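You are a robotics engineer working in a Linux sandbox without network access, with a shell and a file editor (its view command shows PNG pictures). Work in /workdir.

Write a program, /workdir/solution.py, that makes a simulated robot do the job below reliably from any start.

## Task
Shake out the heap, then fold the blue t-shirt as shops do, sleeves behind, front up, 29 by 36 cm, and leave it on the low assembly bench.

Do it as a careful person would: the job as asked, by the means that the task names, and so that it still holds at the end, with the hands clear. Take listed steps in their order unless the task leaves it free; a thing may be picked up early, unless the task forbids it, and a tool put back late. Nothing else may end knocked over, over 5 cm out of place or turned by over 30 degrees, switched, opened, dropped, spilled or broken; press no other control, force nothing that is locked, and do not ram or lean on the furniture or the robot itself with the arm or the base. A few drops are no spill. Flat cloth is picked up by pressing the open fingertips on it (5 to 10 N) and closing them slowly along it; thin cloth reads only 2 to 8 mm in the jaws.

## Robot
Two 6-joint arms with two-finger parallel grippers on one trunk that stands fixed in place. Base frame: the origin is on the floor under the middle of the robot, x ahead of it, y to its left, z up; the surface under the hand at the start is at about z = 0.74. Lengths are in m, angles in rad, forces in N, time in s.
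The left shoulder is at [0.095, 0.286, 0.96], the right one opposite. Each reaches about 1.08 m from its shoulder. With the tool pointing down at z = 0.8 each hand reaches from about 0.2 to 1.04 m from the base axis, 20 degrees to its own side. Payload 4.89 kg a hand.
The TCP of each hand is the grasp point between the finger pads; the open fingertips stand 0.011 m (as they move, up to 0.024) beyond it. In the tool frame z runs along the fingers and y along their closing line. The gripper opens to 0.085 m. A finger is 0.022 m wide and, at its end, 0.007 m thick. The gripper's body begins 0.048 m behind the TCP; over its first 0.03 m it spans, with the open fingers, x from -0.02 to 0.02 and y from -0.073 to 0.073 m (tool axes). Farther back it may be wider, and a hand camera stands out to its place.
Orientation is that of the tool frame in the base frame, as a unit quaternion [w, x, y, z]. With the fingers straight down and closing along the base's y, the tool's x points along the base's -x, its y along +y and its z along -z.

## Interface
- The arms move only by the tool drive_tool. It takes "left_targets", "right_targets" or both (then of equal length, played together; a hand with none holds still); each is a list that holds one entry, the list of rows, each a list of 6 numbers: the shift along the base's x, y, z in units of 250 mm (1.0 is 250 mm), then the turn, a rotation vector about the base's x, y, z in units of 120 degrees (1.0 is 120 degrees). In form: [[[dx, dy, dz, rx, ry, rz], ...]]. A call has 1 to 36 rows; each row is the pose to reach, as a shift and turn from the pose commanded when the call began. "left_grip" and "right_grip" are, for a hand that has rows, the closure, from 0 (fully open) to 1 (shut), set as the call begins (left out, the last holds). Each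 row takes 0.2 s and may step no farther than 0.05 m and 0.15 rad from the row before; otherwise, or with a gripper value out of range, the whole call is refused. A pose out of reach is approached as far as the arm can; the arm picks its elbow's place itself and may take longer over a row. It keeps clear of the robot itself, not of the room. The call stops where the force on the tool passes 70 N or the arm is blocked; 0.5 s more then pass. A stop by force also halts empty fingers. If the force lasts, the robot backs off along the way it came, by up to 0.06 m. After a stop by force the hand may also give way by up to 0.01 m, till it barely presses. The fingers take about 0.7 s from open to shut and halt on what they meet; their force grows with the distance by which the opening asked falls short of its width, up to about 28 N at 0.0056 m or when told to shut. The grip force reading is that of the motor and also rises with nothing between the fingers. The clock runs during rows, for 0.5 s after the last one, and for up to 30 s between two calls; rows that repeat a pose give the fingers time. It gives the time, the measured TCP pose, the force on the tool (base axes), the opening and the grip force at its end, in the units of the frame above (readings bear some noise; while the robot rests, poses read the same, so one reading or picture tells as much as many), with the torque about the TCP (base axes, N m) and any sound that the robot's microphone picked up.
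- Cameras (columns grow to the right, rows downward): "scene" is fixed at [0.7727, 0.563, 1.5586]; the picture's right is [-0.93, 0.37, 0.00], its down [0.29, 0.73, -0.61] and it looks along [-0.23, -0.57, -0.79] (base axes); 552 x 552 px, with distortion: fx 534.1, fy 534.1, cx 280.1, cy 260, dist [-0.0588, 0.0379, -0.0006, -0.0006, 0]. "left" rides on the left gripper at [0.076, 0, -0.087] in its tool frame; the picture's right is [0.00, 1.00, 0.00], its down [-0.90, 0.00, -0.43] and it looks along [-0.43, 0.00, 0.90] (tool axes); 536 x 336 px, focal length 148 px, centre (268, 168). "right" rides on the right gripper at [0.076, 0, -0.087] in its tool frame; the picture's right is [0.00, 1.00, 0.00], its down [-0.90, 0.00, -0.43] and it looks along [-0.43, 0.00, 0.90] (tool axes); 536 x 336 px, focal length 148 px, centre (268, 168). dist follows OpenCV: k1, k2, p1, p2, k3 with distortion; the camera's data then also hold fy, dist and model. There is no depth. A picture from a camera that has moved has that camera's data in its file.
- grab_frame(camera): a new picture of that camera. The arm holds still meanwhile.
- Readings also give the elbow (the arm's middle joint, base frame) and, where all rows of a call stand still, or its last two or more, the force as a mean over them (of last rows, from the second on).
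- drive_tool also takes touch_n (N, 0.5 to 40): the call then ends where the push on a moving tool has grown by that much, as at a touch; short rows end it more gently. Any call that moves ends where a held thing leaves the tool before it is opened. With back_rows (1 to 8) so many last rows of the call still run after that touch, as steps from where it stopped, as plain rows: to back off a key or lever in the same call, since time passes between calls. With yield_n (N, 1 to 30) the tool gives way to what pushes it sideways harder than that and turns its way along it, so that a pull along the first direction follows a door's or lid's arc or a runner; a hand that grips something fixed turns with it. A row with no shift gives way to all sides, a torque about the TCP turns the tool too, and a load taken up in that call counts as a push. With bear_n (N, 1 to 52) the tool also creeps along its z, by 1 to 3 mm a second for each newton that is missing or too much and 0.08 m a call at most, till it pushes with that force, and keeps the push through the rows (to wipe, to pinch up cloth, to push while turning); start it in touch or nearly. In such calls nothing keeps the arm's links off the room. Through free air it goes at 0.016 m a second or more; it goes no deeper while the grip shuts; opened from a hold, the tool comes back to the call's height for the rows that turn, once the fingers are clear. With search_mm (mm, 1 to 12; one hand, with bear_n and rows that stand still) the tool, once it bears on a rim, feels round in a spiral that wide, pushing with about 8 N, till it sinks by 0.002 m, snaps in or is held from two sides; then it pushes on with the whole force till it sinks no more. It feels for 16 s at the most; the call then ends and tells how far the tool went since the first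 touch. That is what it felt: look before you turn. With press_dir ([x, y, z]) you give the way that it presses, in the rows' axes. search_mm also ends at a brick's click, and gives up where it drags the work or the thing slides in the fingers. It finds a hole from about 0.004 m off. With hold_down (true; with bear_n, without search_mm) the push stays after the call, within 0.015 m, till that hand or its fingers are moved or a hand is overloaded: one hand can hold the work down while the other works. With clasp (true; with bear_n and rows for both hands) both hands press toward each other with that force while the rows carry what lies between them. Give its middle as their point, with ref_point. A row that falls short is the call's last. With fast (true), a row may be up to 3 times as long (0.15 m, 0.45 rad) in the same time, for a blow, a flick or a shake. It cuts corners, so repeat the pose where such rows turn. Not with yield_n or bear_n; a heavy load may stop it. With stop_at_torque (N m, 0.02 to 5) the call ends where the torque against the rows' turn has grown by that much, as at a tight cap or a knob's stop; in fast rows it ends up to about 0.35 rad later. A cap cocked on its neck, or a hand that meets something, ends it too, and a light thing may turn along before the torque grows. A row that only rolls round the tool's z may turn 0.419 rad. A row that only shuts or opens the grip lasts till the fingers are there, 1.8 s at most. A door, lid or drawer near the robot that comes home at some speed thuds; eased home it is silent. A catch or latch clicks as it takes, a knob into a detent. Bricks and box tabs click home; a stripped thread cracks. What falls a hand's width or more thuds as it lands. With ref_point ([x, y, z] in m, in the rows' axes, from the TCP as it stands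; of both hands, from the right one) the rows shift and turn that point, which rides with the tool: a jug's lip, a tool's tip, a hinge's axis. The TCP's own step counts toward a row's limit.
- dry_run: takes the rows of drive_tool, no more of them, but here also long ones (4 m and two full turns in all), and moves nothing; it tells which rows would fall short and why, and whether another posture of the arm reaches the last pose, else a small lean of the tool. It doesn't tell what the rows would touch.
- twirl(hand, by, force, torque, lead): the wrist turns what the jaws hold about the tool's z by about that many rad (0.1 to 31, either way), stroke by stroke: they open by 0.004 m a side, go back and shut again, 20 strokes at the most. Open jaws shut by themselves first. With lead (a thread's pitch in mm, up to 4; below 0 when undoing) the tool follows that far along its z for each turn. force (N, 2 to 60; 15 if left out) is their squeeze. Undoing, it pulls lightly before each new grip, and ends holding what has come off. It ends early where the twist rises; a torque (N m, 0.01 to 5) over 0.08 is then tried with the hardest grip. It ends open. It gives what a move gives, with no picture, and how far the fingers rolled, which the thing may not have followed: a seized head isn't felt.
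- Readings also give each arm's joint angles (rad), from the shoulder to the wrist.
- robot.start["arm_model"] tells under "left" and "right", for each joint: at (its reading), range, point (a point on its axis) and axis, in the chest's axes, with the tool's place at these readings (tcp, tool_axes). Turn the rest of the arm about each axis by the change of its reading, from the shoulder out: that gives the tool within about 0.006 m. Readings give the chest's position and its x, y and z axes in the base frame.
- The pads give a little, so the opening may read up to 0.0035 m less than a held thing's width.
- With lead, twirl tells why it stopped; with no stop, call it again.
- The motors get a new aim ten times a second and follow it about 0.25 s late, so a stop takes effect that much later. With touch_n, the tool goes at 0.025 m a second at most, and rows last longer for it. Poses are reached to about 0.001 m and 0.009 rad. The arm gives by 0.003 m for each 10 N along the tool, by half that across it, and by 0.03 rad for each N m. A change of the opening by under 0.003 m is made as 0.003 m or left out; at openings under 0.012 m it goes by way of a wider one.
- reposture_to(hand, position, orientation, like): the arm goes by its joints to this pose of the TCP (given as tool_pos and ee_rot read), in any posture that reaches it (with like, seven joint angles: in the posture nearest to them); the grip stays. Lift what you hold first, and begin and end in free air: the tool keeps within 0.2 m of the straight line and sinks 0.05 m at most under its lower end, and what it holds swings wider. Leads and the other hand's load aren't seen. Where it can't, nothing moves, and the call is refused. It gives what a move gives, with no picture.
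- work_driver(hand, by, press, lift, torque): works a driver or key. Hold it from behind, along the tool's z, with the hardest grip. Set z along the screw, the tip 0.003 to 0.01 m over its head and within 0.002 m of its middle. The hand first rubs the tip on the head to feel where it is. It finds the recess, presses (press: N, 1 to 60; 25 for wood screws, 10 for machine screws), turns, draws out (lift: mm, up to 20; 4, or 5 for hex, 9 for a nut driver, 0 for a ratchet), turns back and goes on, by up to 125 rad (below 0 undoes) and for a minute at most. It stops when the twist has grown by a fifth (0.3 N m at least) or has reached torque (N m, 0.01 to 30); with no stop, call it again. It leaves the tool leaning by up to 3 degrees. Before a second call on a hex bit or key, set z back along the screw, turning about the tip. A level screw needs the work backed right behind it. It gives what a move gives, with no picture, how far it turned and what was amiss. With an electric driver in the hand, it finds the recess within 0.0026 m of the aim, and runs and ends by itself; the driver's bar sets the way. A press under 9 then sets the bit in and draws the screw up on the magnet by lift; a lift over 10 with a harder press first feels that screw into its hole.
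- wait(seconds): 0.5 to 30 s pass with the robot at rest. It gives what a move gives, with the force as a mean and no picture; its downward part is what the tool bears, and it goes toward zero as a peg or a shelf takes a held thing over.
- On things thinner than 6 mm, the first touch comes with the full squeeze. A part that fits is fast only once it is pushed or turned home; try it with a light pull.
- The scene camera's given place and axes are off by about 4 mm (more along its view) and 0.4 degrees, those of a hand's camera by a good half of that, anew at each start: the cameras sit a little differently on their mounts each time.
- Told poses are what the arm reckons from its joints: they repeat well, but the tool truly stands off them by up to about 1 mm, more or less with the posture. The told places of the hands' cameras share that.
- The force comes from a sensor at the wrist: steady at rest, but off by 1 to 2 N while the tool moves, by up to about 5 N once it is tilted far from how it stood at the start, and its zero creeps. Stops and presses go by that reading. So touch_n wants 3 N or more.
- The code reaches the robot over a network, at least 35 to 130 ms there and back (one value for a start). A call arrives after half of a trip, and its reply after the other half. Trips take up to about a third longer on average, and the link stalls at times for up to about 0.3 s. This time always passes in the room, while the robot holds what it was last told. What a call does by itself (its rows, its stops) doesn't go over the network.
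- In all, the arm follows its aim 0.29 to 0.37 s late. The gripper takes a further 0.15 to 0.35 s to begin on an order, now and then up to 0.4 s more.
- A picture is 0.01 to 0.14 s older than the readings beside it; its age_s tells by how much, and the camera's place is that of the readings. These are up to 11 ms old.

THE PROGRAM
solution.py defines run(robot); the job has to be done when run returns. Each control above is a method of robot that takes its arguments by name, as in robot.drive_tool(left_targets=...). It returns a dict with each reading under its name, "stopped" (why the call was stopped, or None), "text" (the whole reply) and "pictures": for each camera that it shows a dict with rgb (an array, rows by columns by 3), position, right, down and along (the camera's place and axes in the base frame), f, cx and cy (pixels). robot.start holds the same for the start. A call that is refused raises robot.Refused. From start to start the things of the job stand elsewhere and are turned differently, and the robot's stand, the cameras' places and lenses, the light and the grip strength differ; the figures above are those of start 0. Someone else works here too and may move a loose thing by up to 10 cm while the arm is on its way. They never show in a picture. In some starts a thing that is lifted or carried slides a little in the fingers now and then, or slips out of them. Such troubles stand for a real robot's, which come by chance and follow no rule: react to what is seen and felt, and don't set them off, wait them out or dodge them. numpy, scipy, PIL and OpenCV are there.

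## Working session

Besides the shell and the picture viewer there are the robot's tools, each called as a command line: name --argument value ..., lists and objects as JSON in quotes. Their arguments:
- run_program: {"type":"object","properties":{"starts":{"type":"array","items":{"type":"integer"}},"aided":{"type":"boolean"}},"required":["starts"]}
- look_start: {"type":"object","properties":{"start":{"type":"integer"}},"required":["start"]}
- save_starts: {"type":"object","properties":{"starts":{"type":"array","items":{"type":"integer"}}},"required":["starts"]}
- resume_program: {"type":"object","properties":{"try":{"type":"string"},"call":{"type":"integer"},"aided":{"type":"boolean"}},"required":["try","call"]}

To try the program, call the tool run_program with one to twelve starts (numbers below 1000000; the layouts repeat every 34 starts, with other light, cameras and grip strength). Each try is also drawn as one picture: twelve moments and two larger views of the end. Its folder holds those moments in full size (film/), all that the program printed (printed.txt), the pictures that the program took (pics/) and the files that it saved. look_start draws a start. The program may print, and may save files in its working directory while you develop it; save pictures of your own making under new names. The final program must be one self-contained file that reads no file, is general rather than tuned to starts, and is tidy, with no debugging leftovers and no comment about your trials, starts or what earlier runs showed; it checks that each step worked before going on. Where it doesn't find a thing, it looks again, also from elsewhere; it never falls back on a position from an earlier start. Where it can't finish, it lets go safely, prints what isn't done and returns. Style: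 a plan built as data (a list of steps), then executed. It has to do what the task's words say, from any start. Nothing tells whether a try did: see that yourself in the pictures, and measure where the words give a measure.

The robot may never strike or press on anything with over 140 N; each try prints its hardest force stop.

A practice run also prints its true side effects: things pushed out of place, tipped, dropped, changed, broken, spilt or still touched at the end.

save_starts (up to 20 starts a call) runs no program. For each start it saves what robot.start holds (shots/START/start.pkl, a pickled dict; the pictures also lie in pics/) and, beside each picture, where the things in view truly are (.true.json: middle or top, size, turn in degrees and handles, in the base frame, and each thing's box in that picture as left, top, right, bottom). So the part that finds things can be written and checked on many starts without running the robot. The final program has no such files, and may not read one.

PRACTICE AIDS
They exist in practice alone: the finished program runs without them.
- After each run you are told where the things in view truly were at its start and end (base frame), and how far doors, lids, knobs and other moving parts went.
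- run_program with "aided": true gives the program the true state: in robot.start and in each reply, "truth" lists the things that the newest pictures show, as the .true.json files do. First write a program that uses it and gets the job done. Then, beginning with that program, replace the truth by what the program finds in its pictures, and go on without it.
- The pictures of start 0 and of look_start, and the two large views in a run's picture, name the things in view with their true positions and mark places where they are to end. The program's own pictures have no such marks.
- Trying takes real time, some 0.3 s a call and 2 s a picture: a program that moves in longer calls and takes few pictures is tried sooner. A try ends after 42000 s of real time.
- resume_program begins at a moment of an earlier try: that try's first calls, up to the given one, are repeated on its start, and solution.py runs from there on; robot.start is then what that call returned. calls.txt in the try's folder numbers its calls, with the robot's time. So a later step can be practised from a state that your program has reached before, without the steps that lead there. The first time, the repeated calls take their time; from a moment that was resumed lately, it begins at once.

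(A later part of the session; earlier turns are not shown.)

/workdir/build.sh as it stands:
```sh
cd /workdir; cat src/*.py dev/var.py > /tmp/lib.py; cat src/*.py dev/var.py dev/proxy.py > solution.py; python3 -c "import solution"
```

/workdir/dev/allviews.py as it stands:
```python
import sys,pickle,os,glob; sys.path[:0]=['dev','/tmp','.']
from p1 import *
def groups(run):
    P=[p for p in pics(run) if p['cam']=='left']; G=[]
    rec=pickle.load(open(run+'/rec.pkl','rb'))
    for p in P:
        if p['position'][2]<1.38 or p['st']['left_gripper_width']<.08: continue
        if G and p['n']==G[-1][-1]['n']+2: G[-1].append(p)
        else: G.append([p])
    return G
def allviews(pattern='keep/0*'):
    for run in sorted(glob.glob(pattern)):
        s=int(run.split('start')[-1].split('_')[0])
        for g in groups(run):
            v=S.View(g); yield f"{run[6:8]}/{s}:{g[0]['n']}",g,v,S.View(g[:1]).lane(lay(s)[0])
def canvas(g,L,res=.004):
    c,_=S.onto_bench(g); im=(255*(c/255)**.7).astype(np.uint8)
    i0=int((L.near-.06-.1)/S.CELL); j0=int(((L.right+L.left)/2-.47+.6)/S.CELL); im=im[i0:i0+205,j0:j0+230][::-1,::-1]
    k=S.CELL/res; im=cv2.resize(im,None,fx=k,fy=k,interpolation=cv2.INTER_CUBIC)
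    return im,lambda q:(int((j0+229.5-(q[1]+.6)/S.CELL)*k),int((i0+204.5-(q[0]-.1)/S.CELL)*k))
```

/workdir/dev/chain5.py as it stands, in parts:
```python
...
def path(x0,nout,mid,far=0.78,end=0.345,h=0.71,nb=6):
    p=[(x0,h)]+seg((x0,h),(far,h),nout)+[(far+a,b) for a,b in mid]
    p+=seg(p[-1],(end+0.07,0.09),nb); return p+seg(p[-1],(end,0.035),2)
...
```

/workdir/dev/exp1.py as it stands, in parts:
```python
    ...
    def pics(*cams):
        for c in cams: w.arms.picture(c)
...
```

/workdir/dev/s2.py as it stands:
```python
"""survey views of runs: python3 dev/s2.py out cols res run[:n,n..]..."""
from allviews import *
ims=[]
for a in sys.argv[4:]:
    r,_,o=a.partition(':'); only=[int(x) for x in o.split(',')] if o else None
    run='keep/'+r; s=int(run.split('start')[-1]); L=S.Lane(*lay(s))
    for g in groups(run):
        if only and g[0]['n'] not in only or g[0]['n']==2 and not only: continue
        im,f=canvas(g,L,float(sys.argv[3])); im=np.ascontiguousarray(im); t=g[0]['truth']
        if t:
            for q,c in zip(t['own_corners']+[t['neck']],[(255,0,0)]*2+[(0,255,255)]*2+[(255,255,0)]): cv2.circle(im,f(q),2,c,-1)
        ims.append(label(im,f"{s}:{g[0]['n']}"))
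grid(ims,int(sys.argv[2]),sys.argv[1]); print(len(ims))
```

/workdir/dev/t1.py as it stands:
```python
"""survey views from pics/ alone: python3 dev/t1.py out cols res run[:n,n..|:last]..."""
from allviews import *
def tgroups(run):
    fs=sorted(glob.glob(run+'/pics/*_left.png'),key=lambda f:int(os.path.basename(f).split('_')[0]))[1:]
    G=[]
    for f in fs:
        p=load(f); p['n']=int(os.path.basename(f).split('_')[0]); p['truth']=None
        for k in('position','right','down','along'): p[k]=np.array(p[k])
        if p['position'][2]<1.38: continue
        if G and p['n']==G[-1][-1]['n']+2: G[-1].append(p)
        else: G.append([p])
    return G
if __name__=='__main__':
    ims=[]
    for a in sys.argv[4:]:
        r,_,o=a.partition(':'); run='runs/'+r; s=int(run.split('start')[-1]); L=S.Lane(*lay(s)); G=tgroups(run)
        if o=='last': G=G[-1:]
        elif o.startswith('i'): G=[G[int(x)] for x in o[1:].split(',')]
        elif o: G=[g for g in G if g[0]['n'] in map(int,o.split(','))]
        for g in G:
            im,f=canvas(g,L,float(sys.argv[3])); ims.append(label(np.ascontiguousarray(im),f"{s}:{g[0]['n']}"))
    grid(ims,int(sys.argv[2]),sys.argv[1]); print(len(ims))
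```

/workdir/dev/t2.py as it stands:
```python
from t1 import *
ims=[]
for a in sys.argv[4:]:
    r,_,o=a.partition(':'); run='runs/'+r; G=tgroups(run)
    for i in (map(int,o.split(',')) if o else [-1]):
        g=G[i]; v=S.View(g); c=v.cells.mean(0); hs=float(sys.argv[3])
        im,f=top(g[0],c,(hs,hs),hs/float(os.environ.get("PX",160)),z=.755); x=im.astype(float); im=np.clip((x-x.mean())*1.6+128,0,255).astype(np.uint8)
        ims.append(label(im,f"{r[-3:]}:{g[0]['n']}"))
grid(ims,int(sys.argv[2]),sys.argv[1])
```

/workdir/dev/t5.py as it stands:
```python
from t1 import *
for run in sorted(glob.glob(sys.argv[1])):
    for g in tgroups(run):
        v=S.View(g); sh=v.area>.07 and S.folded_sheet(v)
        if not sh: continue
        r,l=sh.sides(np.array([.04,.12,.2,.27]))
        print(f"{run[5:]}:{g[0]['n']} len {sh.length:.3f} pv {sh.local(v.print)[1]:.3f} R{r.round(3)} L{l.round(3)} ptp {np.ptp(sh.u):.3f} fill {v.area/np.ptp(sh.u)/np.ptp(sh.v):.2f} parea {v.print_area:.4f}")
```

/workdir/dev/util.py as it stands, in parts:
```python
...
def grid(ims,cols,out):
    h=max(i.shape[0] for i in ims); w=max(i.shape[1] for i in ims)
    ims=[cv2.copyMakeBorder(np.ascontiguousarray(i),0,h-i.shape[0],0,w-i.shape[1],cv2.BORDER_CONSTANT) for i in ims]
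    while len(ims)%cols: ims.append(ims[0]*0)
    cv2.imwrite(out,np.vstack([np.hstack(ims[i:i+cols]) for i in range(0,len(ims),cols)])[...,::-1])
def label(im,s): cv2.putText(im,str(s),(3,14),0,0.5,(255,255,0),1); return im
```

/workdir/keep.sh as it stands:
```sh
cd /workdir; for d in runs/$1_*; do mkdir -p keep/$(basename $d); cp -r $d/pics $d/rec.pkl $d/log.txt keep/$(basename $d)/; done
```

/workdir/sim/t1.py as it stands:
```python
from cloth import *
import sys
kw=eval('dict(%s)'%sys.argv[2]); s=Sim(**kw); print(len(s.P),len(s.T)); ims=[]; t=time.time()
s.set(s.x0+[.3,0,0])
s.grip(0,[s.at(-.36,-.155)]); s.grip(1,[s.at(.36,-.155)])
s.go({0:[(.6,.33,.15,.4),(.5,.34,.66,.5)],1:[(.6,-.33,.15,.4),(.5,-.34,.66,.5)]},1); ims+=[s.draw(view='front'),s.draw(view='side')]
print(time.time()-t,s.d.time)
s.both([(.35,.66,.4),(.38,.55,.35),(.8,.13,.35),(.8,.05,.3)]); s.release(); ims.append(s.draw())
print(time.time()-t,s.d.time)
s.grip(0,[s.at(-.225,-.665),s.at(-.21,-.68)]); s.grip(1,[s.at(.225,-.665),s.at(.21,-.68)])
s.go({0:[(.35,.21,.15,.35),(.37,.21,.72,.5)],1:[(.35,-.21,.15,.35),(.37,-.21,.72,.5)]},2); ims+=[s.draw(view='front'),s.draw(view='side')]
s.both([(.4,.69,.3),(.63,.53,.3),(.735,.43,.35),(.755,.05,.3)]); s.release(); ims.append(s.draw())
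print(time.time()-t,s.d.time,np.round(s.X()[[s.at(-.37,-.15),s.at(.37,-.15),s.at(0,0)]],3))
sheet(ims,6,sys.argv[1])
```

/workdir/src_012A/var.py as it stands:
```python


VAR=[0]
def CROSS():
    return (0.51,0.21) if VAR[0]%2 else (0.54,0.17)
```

run_program --starts '[136,139,141,143,146,149,151,154,159,161,165,166]' --aided true

```text
start 136: the program ran to its end; ended at 155 s after 71 calls; force stops 0; side effects: none; picture: runs/019_start136/film.png
truly, at the start (base frame, m): low assembly bench top [0.635, 0.28, 0.74], turned -90.0 degrees; blue work t-shirt middle [0.496, 0.188, 0.785], its own corners (two of the hem, then the upper outer ends) [[0.396, 0.233, 0.742], [0.431, 0.213, 0.742], [0.399, 0.085, 0.755], [0.41, 0.143, 0.742]], the middle of its top edge [0.563, 0.169, 0.807], 13% lying open; white laundry tote middle [0.613, -0.222, 0.777], turned 177.0 degrees; red plug middle [0.524, 0.738, 0.747], turned -90.0 degrees; red plug middle [0.524, 0.762, 0.747], turned -90.0 degrees
truly, at the end (base frame, m): low assembly bench top [0.635, 0.28, 0.74], turned -90.0 degrees; blue work t-shirt middle [0.8, 0.384, 0.748], its own corners (two of the hem, then the upper outer ends) [[0.897, 0.004, 0.742], [0.679, 0.313, 0.746], [0.918, 0.632, 0.748], [0.506, 0.245, 0.744]], the middle of its top edge [0.652, 0.588, 0.742], 56% lying open; white laundry tote middle [0.613, -0.222, 0.777], turned 177.0 degrees
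   forced hem first
2 s: shake out the heap
53 s: shake out the heap
102 s: shake out the heap
   reached: spread the sleeves
Not done: the shirt is not folded to its size, front up, since the experiment is over.

start 139: the program ran to its end; ended at 426 s after 186 calls; force stops 0; side effects: none; picture: runs/019_start139/film.png
truly, at the start (base frame, m): low assembly bench top [0.635, 0.38, 0.74], turned -90.0 degrees; blue work t-shirt middle [0.494, 0.272, 0.785], its own corners (two of the hem, then the upper outer ends) [[0.594, 0.227, 0.742], [0.559, 0.247, 0.742], [0.591, 0.375, 0.755], [0.58, 0.317, 0.742]], the middle of its top edge [0.427, 0.291, 0.807], 12% lying open; white laundry tote middle [0.524, -0.147, 0.777], turned 178.0 degrees; red plug middle [0.524, 0.838, 0.747], turned -90.0 degrees; red plug middle [0.524, 0.862, 0.747], turned -90.0 degrees; red lead middle [0.681, 0.85, 0.743]
truly, at the end (base frame, m): low assembly bench top [0.635, 0.38, 0.74], turned -90.0 degrees; blue work t-shirt middle [0.507, 0.301, 0.75], its own corners (two of the hem, then the upper outer ends) [[0.417, 0.097, 0.742], [0.38, 0.508, 0.742], [0.496, 0.5, 0.752], [0.492, 0.075, 0.743]], the middle of its top edge [0.329, 0.296, 0.743], 46% lying open; white laundry tote middle [0.524, -0.147, 0.777], turned 178.0 degrees; red plug middle [0.524, 0.838, 0.747], turned -90.0 degrees; red plug middle [0.524, 0.862, 0.747], turned -90.0 degrees; yellow plug middle [0.524, 0.885, 0.747], turned -90.0 degrees
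truly, parts that move: light switch rocker turns from -7 (shut) to 7 (open) degrees: 7 at the start, 7 to 7 on the way, 7 at the end
2 s: shake out the heap
57 s: spread the sleeves
88 s: spread the shoulders
116 s: fold the hem half behind
143 s: fold the right side behind
162 s: fold the left side behind
   forced redo of [0.285 0.36 ]
182 s: shake out the heap
235 s: shake out the heap
289 s: shake out the heap
340 s: spread the sleeves
369 s: spread the shoulders
402 s: fold the hem half behind
CRASH e
    self.readings = self.robot.drive_tool(**options)
                    ~~~~~~~~~~~~~~~~~~~~~^^^^^^^^^^^
  File "solution.py", line 993, in call
    if _time.time()-s.t0>_CAP: raise KeyError('real time cap')
                               ^^^^^^^^^^^^^^^^^^^^^^^^^^^^^^^
KeyError: 'real time cap'

start 141: the program ran to its end; ended at 209 s after 92 calls; force stops 0; side effects: none; picture: runs/019_start141/film.png
truly, at the start (base frame, m): low assembly bench top [0.635, 0.38, 0.74], turned -90.0 degrees; blue work t-shirt middle [0.496, 0.288, 0.785], its own corners (two of the hem, then the upper outer ends) [[0.396, 0.333, 0.742], [0.431, 0.313, 0.742], [0.399, 0.185, 0.755], [0.41, 0.243, 0.742]], the middle of its top edge [0.563, 0.269, 0.807], 13% lying open; white laundry tote middle [0.517, -0.14, 0.777], turned 164.0 degrees; red plug middle [0.524, 0.838, 0.747], turned -90.0 degrees; red plug middle [0.524, 0.862, 0.747], turned -90.0 degrees
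truly, at the end (base frame, m): low assembly bench top [0.635, 0.38, 0.74], turned -90.0 degrees; blue work t-shirt middle [0.744, 0.474, 0.746], its own corners (two of the hem, then the upper outer ends) [[0.476, 0.738, 0.756], [0.448, 0.285, 0.742], [0.881, 0.106, 0.749], [0.802, 0.756, 0.741]], the middle of its top edge [0.708, 0.423, 0.746], 66% lying open; white laundry tote middle [0.517, -0.14, 0.777], turned 164.0 degrees
   forced hem first
2 s: shake out the heap
54 s: shake out the heap
   reached: spread the sleeves
   forced hem first
107 s: shake out the heap
158 s: shake out the heap
   reached: spread the shoulders
Not done: the shirt is not folded to its size, front up, since the experiment is over.

start 143: the program ran to its end; ended at 153 s after 69 calls; force stops 0; side effects: none; picture: runs/019_start143/film.png
truly, at the start (base frame, m): low assembly bench top [0.635, 0.38, 0.74], turned -90.0 degrees; blue work t-shirt middle [0.492, 0.297, 0.785], its own corners (two of the hem, then the upper outer ends) [[0.363, 0.297, 0.746], [0.501, 0.321, 0.742], [0.39, 0.175, 0.741], [0.414, 0.361, 0.741]], the middle of its top edge [0.622, 0.269, 0.745], 13% lying open; white laundry tote middle [0.756, -0.11, 0.777], turned -177.0 degrees
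truly, at the end (base frame, m): low assembly bench top [0.635, 0.38, 0.74], turned -90.0 degrees; blue work t-shirt middle [0.687, 0.425, 0.748], its own corners (two of the hem, then the upper outer ends) [[0.881, 0.786, 0.742], [0.589, 0.513, 0.742], [0.889, 0.089, 0.742], [0.396, 0.561, 0.741]], the middle of its top edge [0.55, 0.217, 0.742], 57% lying open
   forced hem first
2 s: shake out the heap
   reached: spread the sleeves
   forced hem first
50 s: shake out the heap
   reached: spread the sleeves
   forced hem first
104 s: shake out the heap
   reached: spread the sleeves
Not done: the shirt is not folded to its size, front up, since the experiment is over.

start 146: the program ran to its end; ended at 174 s after 77 calls; force stops 0; side effects: none; picture: runs/019_start146/film.png
truly, at the start (base frame, m): low assembly bench top [0.635, 0.48, 0.74], turned -90.0 degrees; blue work t-shirt middle [0.496, 0.388, 0.785], its own corners (two of the hem, then the upper outer ends) [[0.396, 0.433, 0.742], [0.431, 0.413, 0.742], [0.399, 0.285, 0.755], [0.41, 0.343, 0.742]], the middle of its top edge [0.563, 0.369, 0.807], 13% lying open; white laundry tote middle [0.674, -0.027, 0.777], turned 161.0 degrees
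truly, at the end (base frame, m): low assembly bench top [0.635, 0.48, 0.74], turned -90.0 degrees; blue work t-shirt middle [0.511, 0.32, 0.755], its own corners (two of the hem, then the upper outer ends) [[0.421, 0.254, 0.749], [0.407, 0.341, 0.742], [0.49, 0.382, 0.741], [0.486, 0.298, 0.741]], the middle of its top edge [0.328, 0.33, 0.75], 29% lying open
3 s: shake out the heap
55 s: spread the sleeves
83 s: spread the shoulders
110 s: fold the hem half behind
137 s: fold the right side behind
153 s: fold the left side behind
Done: the shirt lies folded, front up, 30 by 37 cm.

start 149: the program ran to its end; ended at 154 s after 71 calls; force stops 0; side effects: none; picture: runs/019_start149/film.png
truly, at the start (base frame, m): low assembly bench top [0.635, 0.33, 0.74], turned -90.0 degrees; blue work t-shirt middle [0.492, 0.247, 0.785], its own corners (two of the hem, then the upper outer ends) [[0.363, 0.247, 0.746], [0.501, 0.271, 0.742], [0.39, 0.125, 0.741], [0.414, 0.311, 0.741]], the middle of its top edge [0.622, 0.219, 0.745], 13% lying open; white laundry tote middle [0.731, -0.172, 0.777], turned 172.0 degrees
truly, at the end (base frame, m): low assembly bench top [0.635, 0.33, 0.74], turned -90.0 degrees; blue work t-shirt middle [0.73, 0.404, 0.747], its own corners (two of the hem, then the upper outer ends) [[0.9, 0.744, 0.742], [0.585, 0.498, 0.746], [0.903, 0.036, 0.752], [0.431, 0.551, 0.744]], the middle of its top edge [0.58, 0.201, 0.742], 61% lying open
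   forced hem first
2 s: shake out the heap
   reached: spread the sleeves
   forced hem first
54 s: shake out the heap
   reached: spread the sleeves
   forced hem first
103 s: shake out the heap
   reached: spread the sleeves
Not done: the shirt is not folded to its size, front up, since the experiment is over.

start 151: the program ran to its end; ended at 168 s after 85 calls; force stops 0; side effects: none; picture: runs/019_start151/film.png
truly, at the start (base frame, m): low assembly bench top [0.635, 0.33, 0.74], turned -90.0 degrees; blue work t-shirt middle [0.494, 0.222, 0.785], its own corners (two of the hem, then the upper outer ends) [[0.594, 0.177, 0.742], [0.559, 0.197, 0.742], [0.591, 0.325, 0.755], [0.58, 0.267, 0.742]], the middle of its top edge [0.427, 0.241, 0.807], 12% lying open; white laundry tote middle [0.739, -0.151, 0.777], turned 151.0 degrees; red plug middle [0.524, 0.788, 0.747], turned -90.0 degrees; red lead middle [0.681, 0.8, 0.743]
truly, at the end (base frame, m): low assembly bench top [0.635, 0.33, 0.74], turned -90.0 degrees; blue work t-shirt middle [0.733, 0.386, 0.747], its own corners (two of the hem, then the upper outer ends) [[0.897, 0.705, 0.76], [0.577, 0.522, 0.742], [0.842, 0.091, 0.741], [0.459, 0.467, 0.746]], the middle of its top edge [0.651, 0.141, 0.742], 54% lying open
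   forced hem first
2 s: shake out the heap
   reached: spread the sleeves
   forced hem first
47 s: shake out the heap
  broken off: the left hand has no cloth
   reached: spread the sleeves
   forced hem first
57 s: shake out the heap
  broken off: the left hand has no cloth
   reached: spread the sleeves
   forced hem first
66 s: shake out the heap
  broken off: the left hand has no cloth
   reached: spread the sleeves
   forced hem first
75 s: shake out the heap
   reached: spread the sleeves
   forced hem first
120 s: shake out the heap
   reached: spread the sleeves
Not done: the shirt is not folded to its size, front up, since the experiment is over.

start 154: the program ran to its end; ended at 251 s after 111 calls; force stops 0; side effects: none; picture: runs/019_start154/film.png
truly, at the start (base frame, m): low assembly bench top [0.635, 0.33, 0.74], turned -90.0 degrees; blue work t-shirt middle [0.494, 0.222, 0.785], its own corners (two of the hem, then the upper outer ends) [[0.594, 0.177, 0.742], [0.559, 0.197, 0.742], [0.591, 0.325, 0.755], [0.58, 0.267, 0.742]], the middle of its top edge [0.427, 0.241, 0.807], 12% lying open; white laundry tote middle [0.593, -0.104, 0.777], turned -166.0 degrees; red plug middle [0.524, 0.788, 0.747], turned -90.0 degrees; red plug middle [0.524, 0.812, 0.747], turned -90.0 degrees
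truly, at the end (base frame, m): low assembly bench top [0.635, 0.33, 0.74], turned -90.0 degrees; blue work t-shirt middle [0.726, 0.372, 0.757], its own corners (two of the hem, then the upper outer ends) [[0.593, 0.531, 0.742], [0.859, 0.723, 0.773], [0.5, 0.433, 0.747], [0.773, 0.088, 0.756]], the middle of its top edge [0.715, 0.133, 0.742], 38% lying open; white laundry tote middle [0.593, -0.104, 0.777], turned -166.0 degrees
   forced hem first
2 s: shake out the heap
   reached: spread the shoulders
   forced hem first
52 s: shake out the heap
102 s: shake out the heap
  broken off: the left hand has no cloth
154 s: shake out the heap
201 s: shake out the heap
Not done: the shirt is not folded to its size, front up, since the experiment is over.

start 159: the program ran to its end; ended at 203 s after 92 calls; force stops 0; side effects: none; picture: runs/019_start159/film.png
truly, at the start (base frame, m): low assembly bench top [0.635, 0.33, 0.74], turned -90.0 degrees; blue work t-shirt middle [0.494, 0.222, 0.785], its own corners (two of the hem, then the upper outer ends) [[0.594, 0.177, 0.742], [0.559, 0.197, 0.742], [0.591, 0.325, 0.755], [0.58, 0.267, 0.742]], the middle of its top edge [0.427, 0.241, 0.807], 12% lying open; white laundry tote middle [0.693, -0.121, 0.777], turned 174.0 degrees
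truly, at the end (base frame, m): low assembly bench top [0.635, 0.33, 0.74], turned -90.0 degrees; blue work t-shirt middle [0.701, 0.403, 0.746], its own corners (two of the hem, then the upper outer ends) [[0.388, 0.635, 0.745], [0.385, 0.179, 0.744], [0.876, 0.067, 0.753], [0.901, 0.723, 0.753]], the middle of its top edge [0.721, 0.398, 0.746], 74% lying open
   forced hem first
2 s: shake out the heap
54 s: shake out the heap
   reached: spread the sleeves
   forced hem first
107 s: shake out the heap
152 s: shake out the heap
   reached: spread the shoulders
Not done: the shirt is not folded to its size, front up, since the experiment is over.

start 161: the program ran to its end; ended at 148 s after 65 calls; force stops 0; side effects: none; picture: runs/019_start161/film.png
truly, at the start (base frame, m): low assembly bench top [0.635, 0.38, 0.74], turned -90.0 degrees; blue work t-shirt middle [0.494, 0.272, 0.785], its own corners (two of the hem, then the upper outer ends) [[0.594, 0.227, 0.742], [0.559, 0.247, 0.742], [0.591, 0.375, 0.755], [0.58, 0.317, 0.742]], the middle of its top edge [0.427, 0.291, 0.807], 12% lying open; white laundry tote middle [0.521, -0.061, 0.777], turned 174.0 degrees
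truly, at the end (base frame, m): low assembly bench top [0.635, 0.38, 0.74], turned -90.0 degrees; blue work t-shirt middle [0.679, 0.479, 0.75], its own corners (two of the hem, then the upper outer ends) [[0.842, 0.12, 0.746], [0.538, 0.391, 0.745], [0.836, 0.776, 0.77], [0.413, 0.329, 0.742]], the middle of its top edge [0.542, 0.68, 0.742], 52% lying open
   forced hem first
2 s: shake out the heap
   reached: spread the sleeves
   forced hem first
50 s: shake out the heap
99 s: shake out the heap
   reached: spread the sleeves
Not done: the shirt is not folded to its size, front up, since the experiment is over.

start 165: the program ran to its end; ended at 164 s after 77 calls; force stops 0; side effects: none; picture: runs/019_start165/film.png
truly, at the start (base frame, m): low assembly bench top [0.735, 0.48, 0.74], turned -90.0 degrees; blue work t-shirt middle [0.594, 0.372, 0.785], its own corners (two of the hem, then the upper outer ends) [[0.694, 0.327, 0.742], [0.659, 0.347, 0.742], [0.691, 0.475, 0.755], [0.68, 0.417, 0.742]], the middle of its top edge [0.527, 0.391, 0.807], 12% lying open; white laundry tote middle [0.709, -0.023, 0.777], turned -166.0 degrees; red plug middle [0.624, 0.938, 0.747], turned -90.0 degrees; red plug middle [0.624, 0.962, 0.747], turned -90.0 degrees
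truly, at the end (base frame, m): low assembly bench top [0.735, 0.48, 0.74], turned -90.0 degrees; blue work t-shirt middle [0.59, 0.33, 0.754], its own corners (two of the hem, then the upper outer ends) [[0.469, 0.284, 0.742], [0.447, 0.378, 0.741], [0.537, 0.347, 0.741], [0.539, 0.295, 0.741]], the middle of its top edge [0.417, 0.328, 0.75], 27% lying open
2 s: shake out the heap
46 s: spread the sleeves
72 s: spread the shoulders
100 s: fold the hem half behind
127 s: fold the right side behind
146 s: fold the left side behind
Done: the shirt lies folded, front up, 28 by 36 cm.

start 166: the program ran to its end; ended at 397 s after 170 calls; force stops 0; side effects: work tee is still touched; picture: runs/019_start166/film.png
truly, at the start (base frame, m): low assembly bench top [0.635, 0.43, 0.74], turned -90.0 degrees; blue work t-shirt middle [0.494, 0.322, 0.785], its own corners (two of the hem, then the upper outer ends) [[0.594, 0.277, 0.742], [0.559, 0.297, 0.742], [0.591, 0.425, 0.755], [0.58, 0.367, 0.742]], the middle of its top edge [0.427, 0.341, 0.807], 12% lying open; white laundry tote middle [0.736, -0.008, 0.777], turned 153.0 degrees
truly, at the end (base frame, m): low assembly bench top [0.635, 0.43, 0.74], turned -90.0 degrees; blue work t-shirt middle [0.508, 0.35, 0.756], its own corners (two of the hem, then the upper outer ends) [[0.387, 0.284, 0.746], [0.498, 0.409, 0.744], [0.492, 0.437, 0.741], [0.487, 0.338, 0.741]], the middle of its top edge [0.316, 0.367, 0.742], 29% lying open; red plug middle [0.516, 0.885, 0.747], turned -86.0 degrees; red lead middle [0.677, 0.903, 0.743]
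2 s: shake out the heap
51 s: spread the sleeves
78 s: spread the shoulders
108 s: fold the hem half behind
135 s: fold the right side behind
153 s: fold the left side behind
   forced redo of [0.294 0.374]
173 s: shake out the heap
218 s: shake out the heap
272 s: spread the sleeves
303 s: spread the shoulders
335 s: fold the hem half behind
363 s: fold the right side behind
381 s: fold the left side behind
CRASH e
    self.readings = self.robot.drive_tool(**options)
                    ~~~~~~~~~~~~~~~~~~~~~^^^^^^^^^^^
  File "solution.py", line 993, in call
    if _time.time()-s.t0>_CAP: raise KeyError('real time cap')
                               ^^^^^^^^^^^^^^^^^^^^^^^^^^^^^^^
KeyError: 'real time cap'
```

```bash
cd /workdir; sh keep.sh 019; : > dev/var.py; sh build.sh; cat src/*.py > solution.py; python3 dev/s2.py v/a.png 7 0.0042 019_start136 019_start141 019_start143 019_start149 019_start151 019_start154 019_start159 019_start161 019_start139:78,100,122,144 019_start166:78,100,122; grep -n "STEP\|STOP.*70\|SHORT\|REFUS" keep/019_start166/log.txt | head -40; grep -c SHORT keep/019*/log.txt
```

```text
32
3:   # STEP shake out the heap [0.244 0.151 0.872] area 0.045 print None way 1
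27:   # STEP spread the sleeves [0.244 0.155 0.876] area 0.138 print [0.64608627 0.50633725] way 1
42:   # STEP spread the shoulders [0.244 0.155 0.876] area 0.239 print [0.37930769 0.50661538] way -1
57:   # STEP fold the hem half behind [0.244 0.155 0.872] area 0.195 print [0.58462275 0.51647106] way 1
71:   # STEP fold the right side behind [0.244 0.151 0.872] area 0.169 print [0.53948954 0.47297071] way 1
81:   # STEP fold the left side behind [0.244 0.155 0.876] area 0.138 print [0.5349434  0.31687212] way 1
91:   # STEP shake out the heap [0.244 0.155 0.872] area 0.098 print [0.53645685 0.36457868] way 1
115:   # STEP shake out the heap [0.244 0.159 0.876] area 0.16 print None way 1
139:   # STEP spread the sleeves [0.244 0.156 0.876] area 0.215 print [0.57128511 0.65700426] way 1
154:   # STEP spread the shoulders [0.244 0.152 0.872] area 0.255 print [0.38980858 0.53016502] way -1
169:   # STEP fold the hem half behind [0.244 0.151 0.872] area 0.194 print [0.59748617 0.48890909] way 1
183:   # STEP fold the right side behind [0.244 0.151 0.872] area 0.172 print [0.5353254 0.4565873] way 1
193:   # STEP fold the left side behind [0.244 0.155 0.876] area 0.137 print [0.52761905 0.31128778] way 1
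keep/019_start136/log.txt:0
keep/019_start139/log.txt:0
keep/019_start141/log.txt:0
keep/019_start143/log.txt:0
keep/019_start146/log.txt:0
keep/019_start149/log.txt:0
keep/019_start151/log.txt:0
keep/019_start154/log.txt:0
keep/019_start159/log.txt:0
keep/019_start161/log.txt:0
keep/019_start165/log.txt:0
keep/019_start166/log.txt:0
```

View /workdir/v/a.png

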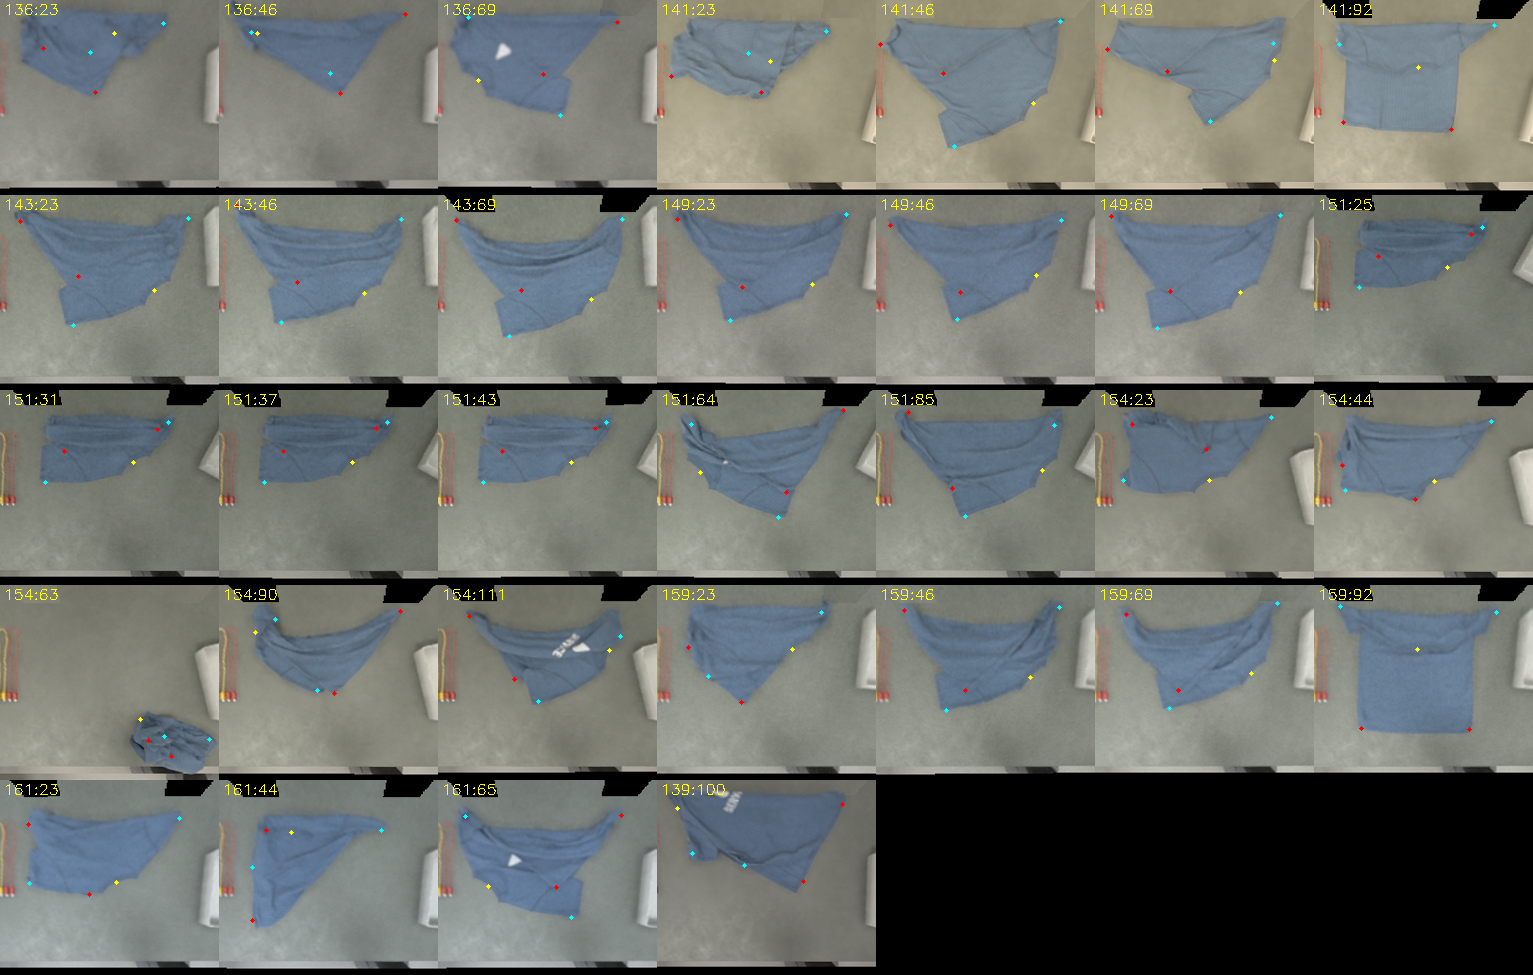

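```bash
cd /workdir; sed -n 28,62p keep/019_start151/log.txt | cut -c1-220; echo; sed -n 50,95p keep/019_start154/log.txt | cut -c1-220
```

```text
25 pic left survey (0.35, [[0.73, 0.57, 0.745], [0.826, 0.181, 0.782], [0.853, 0.133, 0.741], [0.601, 0.653, 0.744]], [0.686, 0.283, 0.753])
   # STEP shake out the heap [0.24  0.01  0.772] area 0.124 print None way 1
   # spots {'left': ([0.873, 0.123], [0.47, 0.08, 0.02, 0.6])}
26 [2342] t=50.7 pinch n=8 L(0.871 0.121 0.769) w49.9 F(0.2 0.0 -0.3) 
27 [2364] t=51.9 pinch n=3 L(0.871 0.121 0.760) w49.9 F(0.3 0.1 1.1) 
28 [2414] t=53.4 pinch n=1 L(0.872 0.121 0.763) w0.0 F(-0.9 -0.6 6.8) 
29 [2474] t=54.6 let_go n=3 L(0.871 0.121 0.937) w50.6 F(0.8 0.5 -0.6) 
30 [2490] t=57.1 survey n=5 L(0.580 0.361 1.360) w85.1 F(0.1 -0.4 -0.3) R(0.420 -0.341 1.101) w85.1 F(1.0 1.2 -0.5) 
31 pic left survey (0.35, [[0.73, 0.57, 0.745], [0.826, 0.181, 0.782], [0.853, 0.133, 0.741], [0.601, 0.653, 0.744]], [0.686, 0.283, 0.753])
   # STEP shake out the heap [0.24  0.013 0.772] area 0.124 print None way 1
   # spots {'left': ([0.874, 0.123], [0.47, 0.08, 0.02, 0.6])}
32 [2497] t=59.6 pinch n=8 L(0.874 0.123 0.768) w50.6 F(-0.3 0.1 -0.3) 
33 [2501] t=60.9 pinch n=3 L(0.873 0.122 0.760) w50.6 F(0.3 -0.4 2.5) 
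34 [2549] t=62.5 pinch n=1 L(0.874 0.123 0.763) w0.0 F(-1.2 0.1 8.4) 
35 [2605] t=63.8 let_go n=3 L(0.874 0.123 0.936) w49.9 F(0.0 -0.3 -0.8) 
36 [2626] t=65.6 survey n=5 L(0.578 0.362 1.360) w85.1 F(0.2 0.1 -0.1) R(0.420 -0.340 1.100) w85.1 F(-0.5 0.5 -0.3) 
37 pic left survey (0.35, [[0.73, 0.57, 0.745], [0.827, 0.181, 0.782], [0.854, 0.133, 0.741], [0.601, 0.653, 0.744]], [0.686, 0.283, 0.753])
   # STEP shake out the heap [0.24  0.01  0.772] area 0.124 print None way 1
   # spots {'left': ([0.874, 0.123], [0.47, 0.07, 0.02, 0.6])}
38 [2633] t=68.2 pinch n=8 L(0.875 0.123 0.768) w49.9 F(-0.1 0.0 -0.2) 
39 [2637] t=69.4 pinch n=3 L(0.875 0.123 0.760) w49.9 F(-0.2 0.3 2.1) 
40 [2699] t=71.7 pinch n=1 L(0.876 0.123 0.763) w0.0 F(1.2 1.1 6.2) 
41 [2750] t=72.9 let_go n=3 L(0.876 0.124 0.936) w49.9 F(0.6 0.2 -0.4) 
42 [2767] t=74.6 survey n=5 L(0.579 0.360 1.360) w85.1 F(0.4 0.0 -0.5) R(0.421 -0.340 1.100) w85.1 F(-0.8 0.0 0.1) 
43 pic left survey (0.35, [[0.73, 0.57, 0.745], [0.827, 0.181, 0.782], [0.854, 0.133, 0.741], [0.601, 0.653, 0.744]], [0.686, 0.283, 0.753])
   # STEP shake out the heap [0.24  0.013 0.772] area 0.124 print None way 1
   # spots {'left': ([0.874, 0.123], [0.47, 0.07, 0.02, 0.6])}
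44 [2783] t=77.2 pinch n=8 L(0.874 0.123 0.768) w49.9 F(-0.1 -0.1 0.2) 
45 [2786] t=78.4 pinch n=3 L(0.874 0.123 0.760) w49.9 F(0.0 0.7 2.1) 
46 [2850] t=79.8 pinch n=1 L(0.874 0.122 0.763) w1.6 F(-3.6 -2.4 7.8) 
47 [3037] t=83.3 lift n=12 L(0.441 -0.007 1.636) w1.6 F(0.1 0.3 -0.6) 
48 [3139] t=86.2 shake n=8 L(0.441 -0.006 1.637) w1.6 F(-0.2 0.6 -0.7) 
49 [3280] t=89.5 carry n=12 L(0.439 0.652 1.119) w1.6 F(0.3 0.1 -1.0) 
50 [3357] t=91.1 pinch_trail_end n=4 R(0.409 0.102 1.019) w85.1 F(0.9 1.5 -0.3) 
51 pic right pinch_trail_end (0.24, [[0.448, 0.165, 0.742], [0.532, 0.343, 0.761], [0.433, 0.62, 1.078], [0.346, 0.33, 0.742]], [0.328, 0.609, 0.854])

44 pic left survey (0.45, [[0.674, 0.736, 0.751], [0.529, 0.427, 0.742], [0.858, 0.109, 0.754], [0.57, 0.72, 0.742]], [0.606, 0.346, 0.745])
   # STEP shake out the heap [0.236 0.045 0.776] area 0.155 print None way 1
   # spots {'left': ([0.865, 0.706], [0.19, 0.44, 0.6, 0.3])}
45 [4792] t=106.0 pinch n=8 L(0.864 0.706 0.769) w50.0 F(-0.1 -0.3 0.2) 
46 [4840] t=107.3 pinch n=3 L(0.864 0.706 0.761) w50.0 F(-1.1 0.0 3.1) 
47 [5046] t=113.0 pinch n=1 L(0.865 0.705 0.765) w5.6 F(-1.2 -0.4 6.8) 
48 [5200] t=116.7 lift n=14 L(0.435 -0.004 1.636) w5.6 F(1.0 -0.1 -1.4) 
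49 [5320] t=119.7 shake n=8 L(0.436 -0.004 1.636) w5.6 F(1.2 0.0 -1.8) 
50 [5448] t=122.9 carry n=12 L(0.435 0.655 1.120) w4.8 F(-0.4 0.1 -0.6) 
51 [5548] t=125.3 pinch_trail_end n=4 R(0.405 0.105 1.020) w85.2 F(0.4 -0.1 0.7) 
52 pic right pinch_trail_end (0.18, [[0.445, 0.673, 0.896], [0.398, 0.47, 0.741], [0.42, 0.309, 0.749], [0.445, 0.662, 0.821]], [0.333, 0.459, 0.742])
   # spots {'right': ([0.415, 0.306], [0.37, 0.17, 0.01, 0.36])}
53 [5656] t=128.2 pinch_trail_end/pinch n=5 R(0.414 0.306 0.767) w50.4 F(0.9 -0.4 0.0) 
54 [5707] t=129.5 pinch_trail_end/pinch n=3 R(0.415 0.307 0.762) w50.8 F(-0.3 -0.6 5.2) 
55 [5820] t=132.2 pinch_trail_end/pinch n=1 R(0.416 0.307 0.765) w4.4 F(1.4 -0.9 7.5) 
56 [5936] t=134.4 spread/lift n=7 L(0.290 0.655 1.329) w4.8 F(-1.5 0.0 -1.3) R(0.289 0.165 1.326) w4.4 F(0.5 -0.3 -0.3) 
57 [6175] t=139.4 spread/stretch/carry n=12 L(0.290 0.755 1.330) w0.0 F(-0.8 -0.2 0.1) R(0.289 0.065 1.326) w4.4 F(0.1 -0.8 0.0) STOP stopped in row 10 (left hand): the held thing left the tool; the comma 
58 [6243] t=140.9 let_go n=1 L(0.290 0.755 1.330) w50.4 F(-0.9 -0.2 -0.3) 
59 [6369] t=143.7 let_go/carry n=9 R(0.356 0.165 0.820) w4.4 F(0.8 0.1 1.5) 
60 [6435] t=145.0 let_go/release n=1 R(0.356 0.165 0.820) w40.4 F(0.4 0.4 1.2) 
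61 [6477] t=145.9 let_go/release n=1 R(0.356 0.164 0.870) w40.4 F(0.1 -0.2 -0.2) 
62 [6537] t=148.1 survey n=4 L(0.580 0.380 1.359) w85.2 F(-0.6 -0.2 0.2) R(0.420 -0.340 1.100) w85.2 F(0.9 -0.4 0.2) 
63 pic left survey (0.18, [[0.269, 0.134, 0.742], [0.337, 0.23, 0.741], [0.355, 0.163, 0.812], [0.342, -0.024, 0.741]], [0.427, 0.264, 0.745])
64 [6541] t=149.3 survey n=1 L(0.581 0.251 1.360) w85.2 F(-0.3 -0.1 -0.2) R(0.420 -0.340 1.099) w85.2 F(0.5 -0.3 0.1) 
65 pic left survey (0.18, [[0.269, 0.134, 0.742], [0.337, 0.23, 0.741], [0.355, 0.163, 0.812], [0.342, -0.024, 0.741]], [0.427, 0.264, 0.745])
66 [6547] t=151.4 survey n=2 L(0.560 0.508 1.360) w85.2 F(-0.1 0.3 -0.3) R(0.420 -0.341 1.100) w85.2 F(0.7 -0.3 0.7) 
67 pic left survey (0.18, [[0.269, 0.134, 0.742], [0.337, 0.23, 0.741], [0.355, 0.163, 0.812], [0.342, -0.024, 0.741]], [0.427, 0.264, 0.745])
68 [6553] t=154.1 survey n=4 L(0.500 0.082 1.360) w85.2 F(-0.1 -0.5 0.3) R(0.420 -0.338 1.100) w85.2 F(0.4 -0.4 1.2) 
69 pic left survey (0.18, [[0.269, 0.134, 0.742], [0.337, 0.23, 0.741], [0.355, 0.163, 0.812], [0.342, -0.024, 0.741]], [0.427, 0.264, 0.745])
   # STEP shake out the heap [0.236 0.048 0.776] area 0.063 print None way 1
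   # spots {'left': ([0.41, 0.261], [0.19, 0.08, 0.11, 0.29])}
70 [6660] t=157.7 pinch n=7 L(0.410 0.261 0.771) w50.8 F(-1.8 0.9 12.2) 
71 [6748] t=159.1 pinch n=3 L(0.410 0.261 0.773) w50.0 F(-0.5 0.4 7.8) 
72 [6891] t=161.4 pinch n=1 L(0.410 0.262 0.776) w8.0 F(-1.3 0.9 6.4) 
73 [7027] t=164.5 lift n=11 L(0.436 -0.004 1.637) w7.2 F(0.6 0.3 -1.3) 
74 [7120] t=167.7 shake n=8 L(0.436 -0.004 1.637) w7.2 F(0.9 0.3 -1.7) 
75 [7270] t=171.0 carry n=12 L(0.436 0.656 1.120) w6.8 F(-0.7 -0.1 -0.5) 
76 [7340] t=173.5 pinch_trail_end n=4 R(0.406 0.104 1.020) w85.2 F(0.5 0.5 0.9) 
77 pic right pinch_trail_end (0.17, [[0.365, 0.253, 0.744], [0.426, 0.546, 0.741], [0.397, 0.587, 1.096], [0.496, 0.511, 0.741]], [0.456, 0.622, 1.005])
   # spots {'right': ([0.363, 0.276], [0.02, 0.28, 0.31, 0.27])}
78 [7415] t=176.3 pinch_trail_end/pinch n=5 R(0.363 0.277 0.768) w50.4 F(0.1 -0.5 1.1) 
79 [7449] t=177.6 pinch_trail_end/pinch n=3 R(0.363 0.277 0.765) w50.4 F(0.2 -1.0 4.9) 
80 [7518] t=180.1 pinch_trail_end/pinch n=1 R(0.363 0.278 0.766) w4.0 F(-0.3 -1.2 7.6) 
81 [7584] t=182.6 spread/lift n=7 L(0.290 0.667 1.330) w6.8 F(1.0 -0.7 0.1) R(0.289 0.154 1.327) w3.6 F(0.5 -0.2 0.2) 
82 [7737] t=187.8 spread/stretch/carry n=7 L(0.290 0.769 1.330) w6.4 F(0.1 -3.1 -0.3) R(0.289 0.054 1.327) w3.6 F(0.7 2.0 -0.1) STOP stopped in row 6 (right hand): the force on the tool changed by as muc 
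83 [7764] t=188.7 spread/stretch/carry n=1 L(0.290 0.762 1.330) w6.4 F(-0.1 -2.3 -0.5) R(0.289 0.060 1.327) w3.6 F(0.6 2.1 -0.3) 
```

```bash
cd /workdir; python3 - <<'E'
import sys; sys.path[:0]=['dev']
from t1 import *
ims=[]
for r,ns in (('019_start154',None),):
    for p in pics('keep/'+r):
        if 44<p['n']<80 and p['cam']!='left' or p['n'] in (63,): ims.append(label(cv2.resize(p['rgb'],(536,400)),f"{p['n']} {p['cam']}"))
grid(ims,3,'v/b.png')
E
python3 dev/t2.py v/c.png 4 0.25 019_start146 019_start165 019_start166:6 019_start139:6; python3 dev/t5.py 'runs/019_start1[46][65]'; python3 dev/t5.py 'runs/019_start139'
```

```text
019_start146:79 len 0.365 pv 0.134 R[-0.223 -0.267 -0.263 -0.239] L[0.235 0.291 0.275 0.251] ptp 0.560 fill 0.83 parea 0.0083
019_start146:89 len 0.366 pv 0.134 R[-0.13  -0.133 -0.129 -0.125] L[0.24  0.305 0.289 0.261] ptp 0.436 fill 0.85 parea 0.0082
019_start146:99 len 0.368 pv 0.137 R[-0.152 -0.159 -0.162 -0.161] L[0.135 0.14  0.136 0.13 ] ptp 0.302 fill 0.91 parea 0.0072
019_start165:29 len 0.337 pv 0.106 R[-0.357 -0.269 -0.265 -0.265] L[0.233 0.237 0.209 0.101] ptp 0.712 fill 0.58 parea 0.0047
019_start165:78 len 0.351 pv 0.122 R[-0.248 -0.248 -0.252 -0.224] L[0.234 0.278 0.274 0.242] ptp 0.536 fill 0.86 parea 0.0080
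019_start165:89 len 0.354 pv 0.121 R[-0.129 -0.133 -0.134 -0.126] L[0.234 0.293 0.289 0.256] ptp 0.428 fill 0.88 parea 0.0076
019_start165:98 len 0.352 pv 0.117 R[-0.136 -0.147 -0.146 -0.141] L[0.134 0.139 0.132 0.125] ptp 0.284 fill 0.93 parea 0.0065
019_start166:79 len 0.364 pv 0.148 R[-0.233 -0.281 -0.273 -0.248] L[0.225 0.269 0.262 0.243] ptp 0.549 fill 0.84 parea 0.0076
019_start166:89 len 0.370 pv 0.149 R[-0.143 -0.145 -0.144 -0.134] L[0.228 0.281 0.279 0.265] ptp 0.427 fill 0.87 parea 0.0076
019_start166:99 len 0.371 pv 0.149 R[-0.162 -0.16  -0.154 -0.143] L[0.117 0.123 0.125 0.111] ptp 0.294 fill 0.89 parea 0.0063
019_start166:189 len 0.374 pv 0.148 R[-0.237 -0.277 -0.264 -0.243] L[0.249 0.266 0.266 0.244] ptp 0.547 fill 0.84 parea 0.0081
019_start166:198 len 0.379 pv 0.146 R[-0.133 -0.139 -0.141 -0.13 ] L[0.243 0.264 0.27  0.245] ptp 0.416 fill 0.87 parea 0.0077
019_start139:81 len 0.358 pv 0.130 R[-0.248 -0.278 -0.264 -0.233] L[0.254 0.268 0.247 0.237] ptp 0.545 fill 0.85 parea 0.0083
019_start139:91 len 0.360 pv 0.129 R[-0.123 -0.128 -0.128 -0.125] L[0.252 0.267 0.246 0.234] ptp 0.395 fill 0.88 parea 0.0081
019_start139:101 len 0.357 pv 0.129 R[-0.129 -0.128 -0.131 -0.126] L[0.141 0.15  0.155 0.145] ptp 0.285 fill 0.93 parea 0.0078
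```

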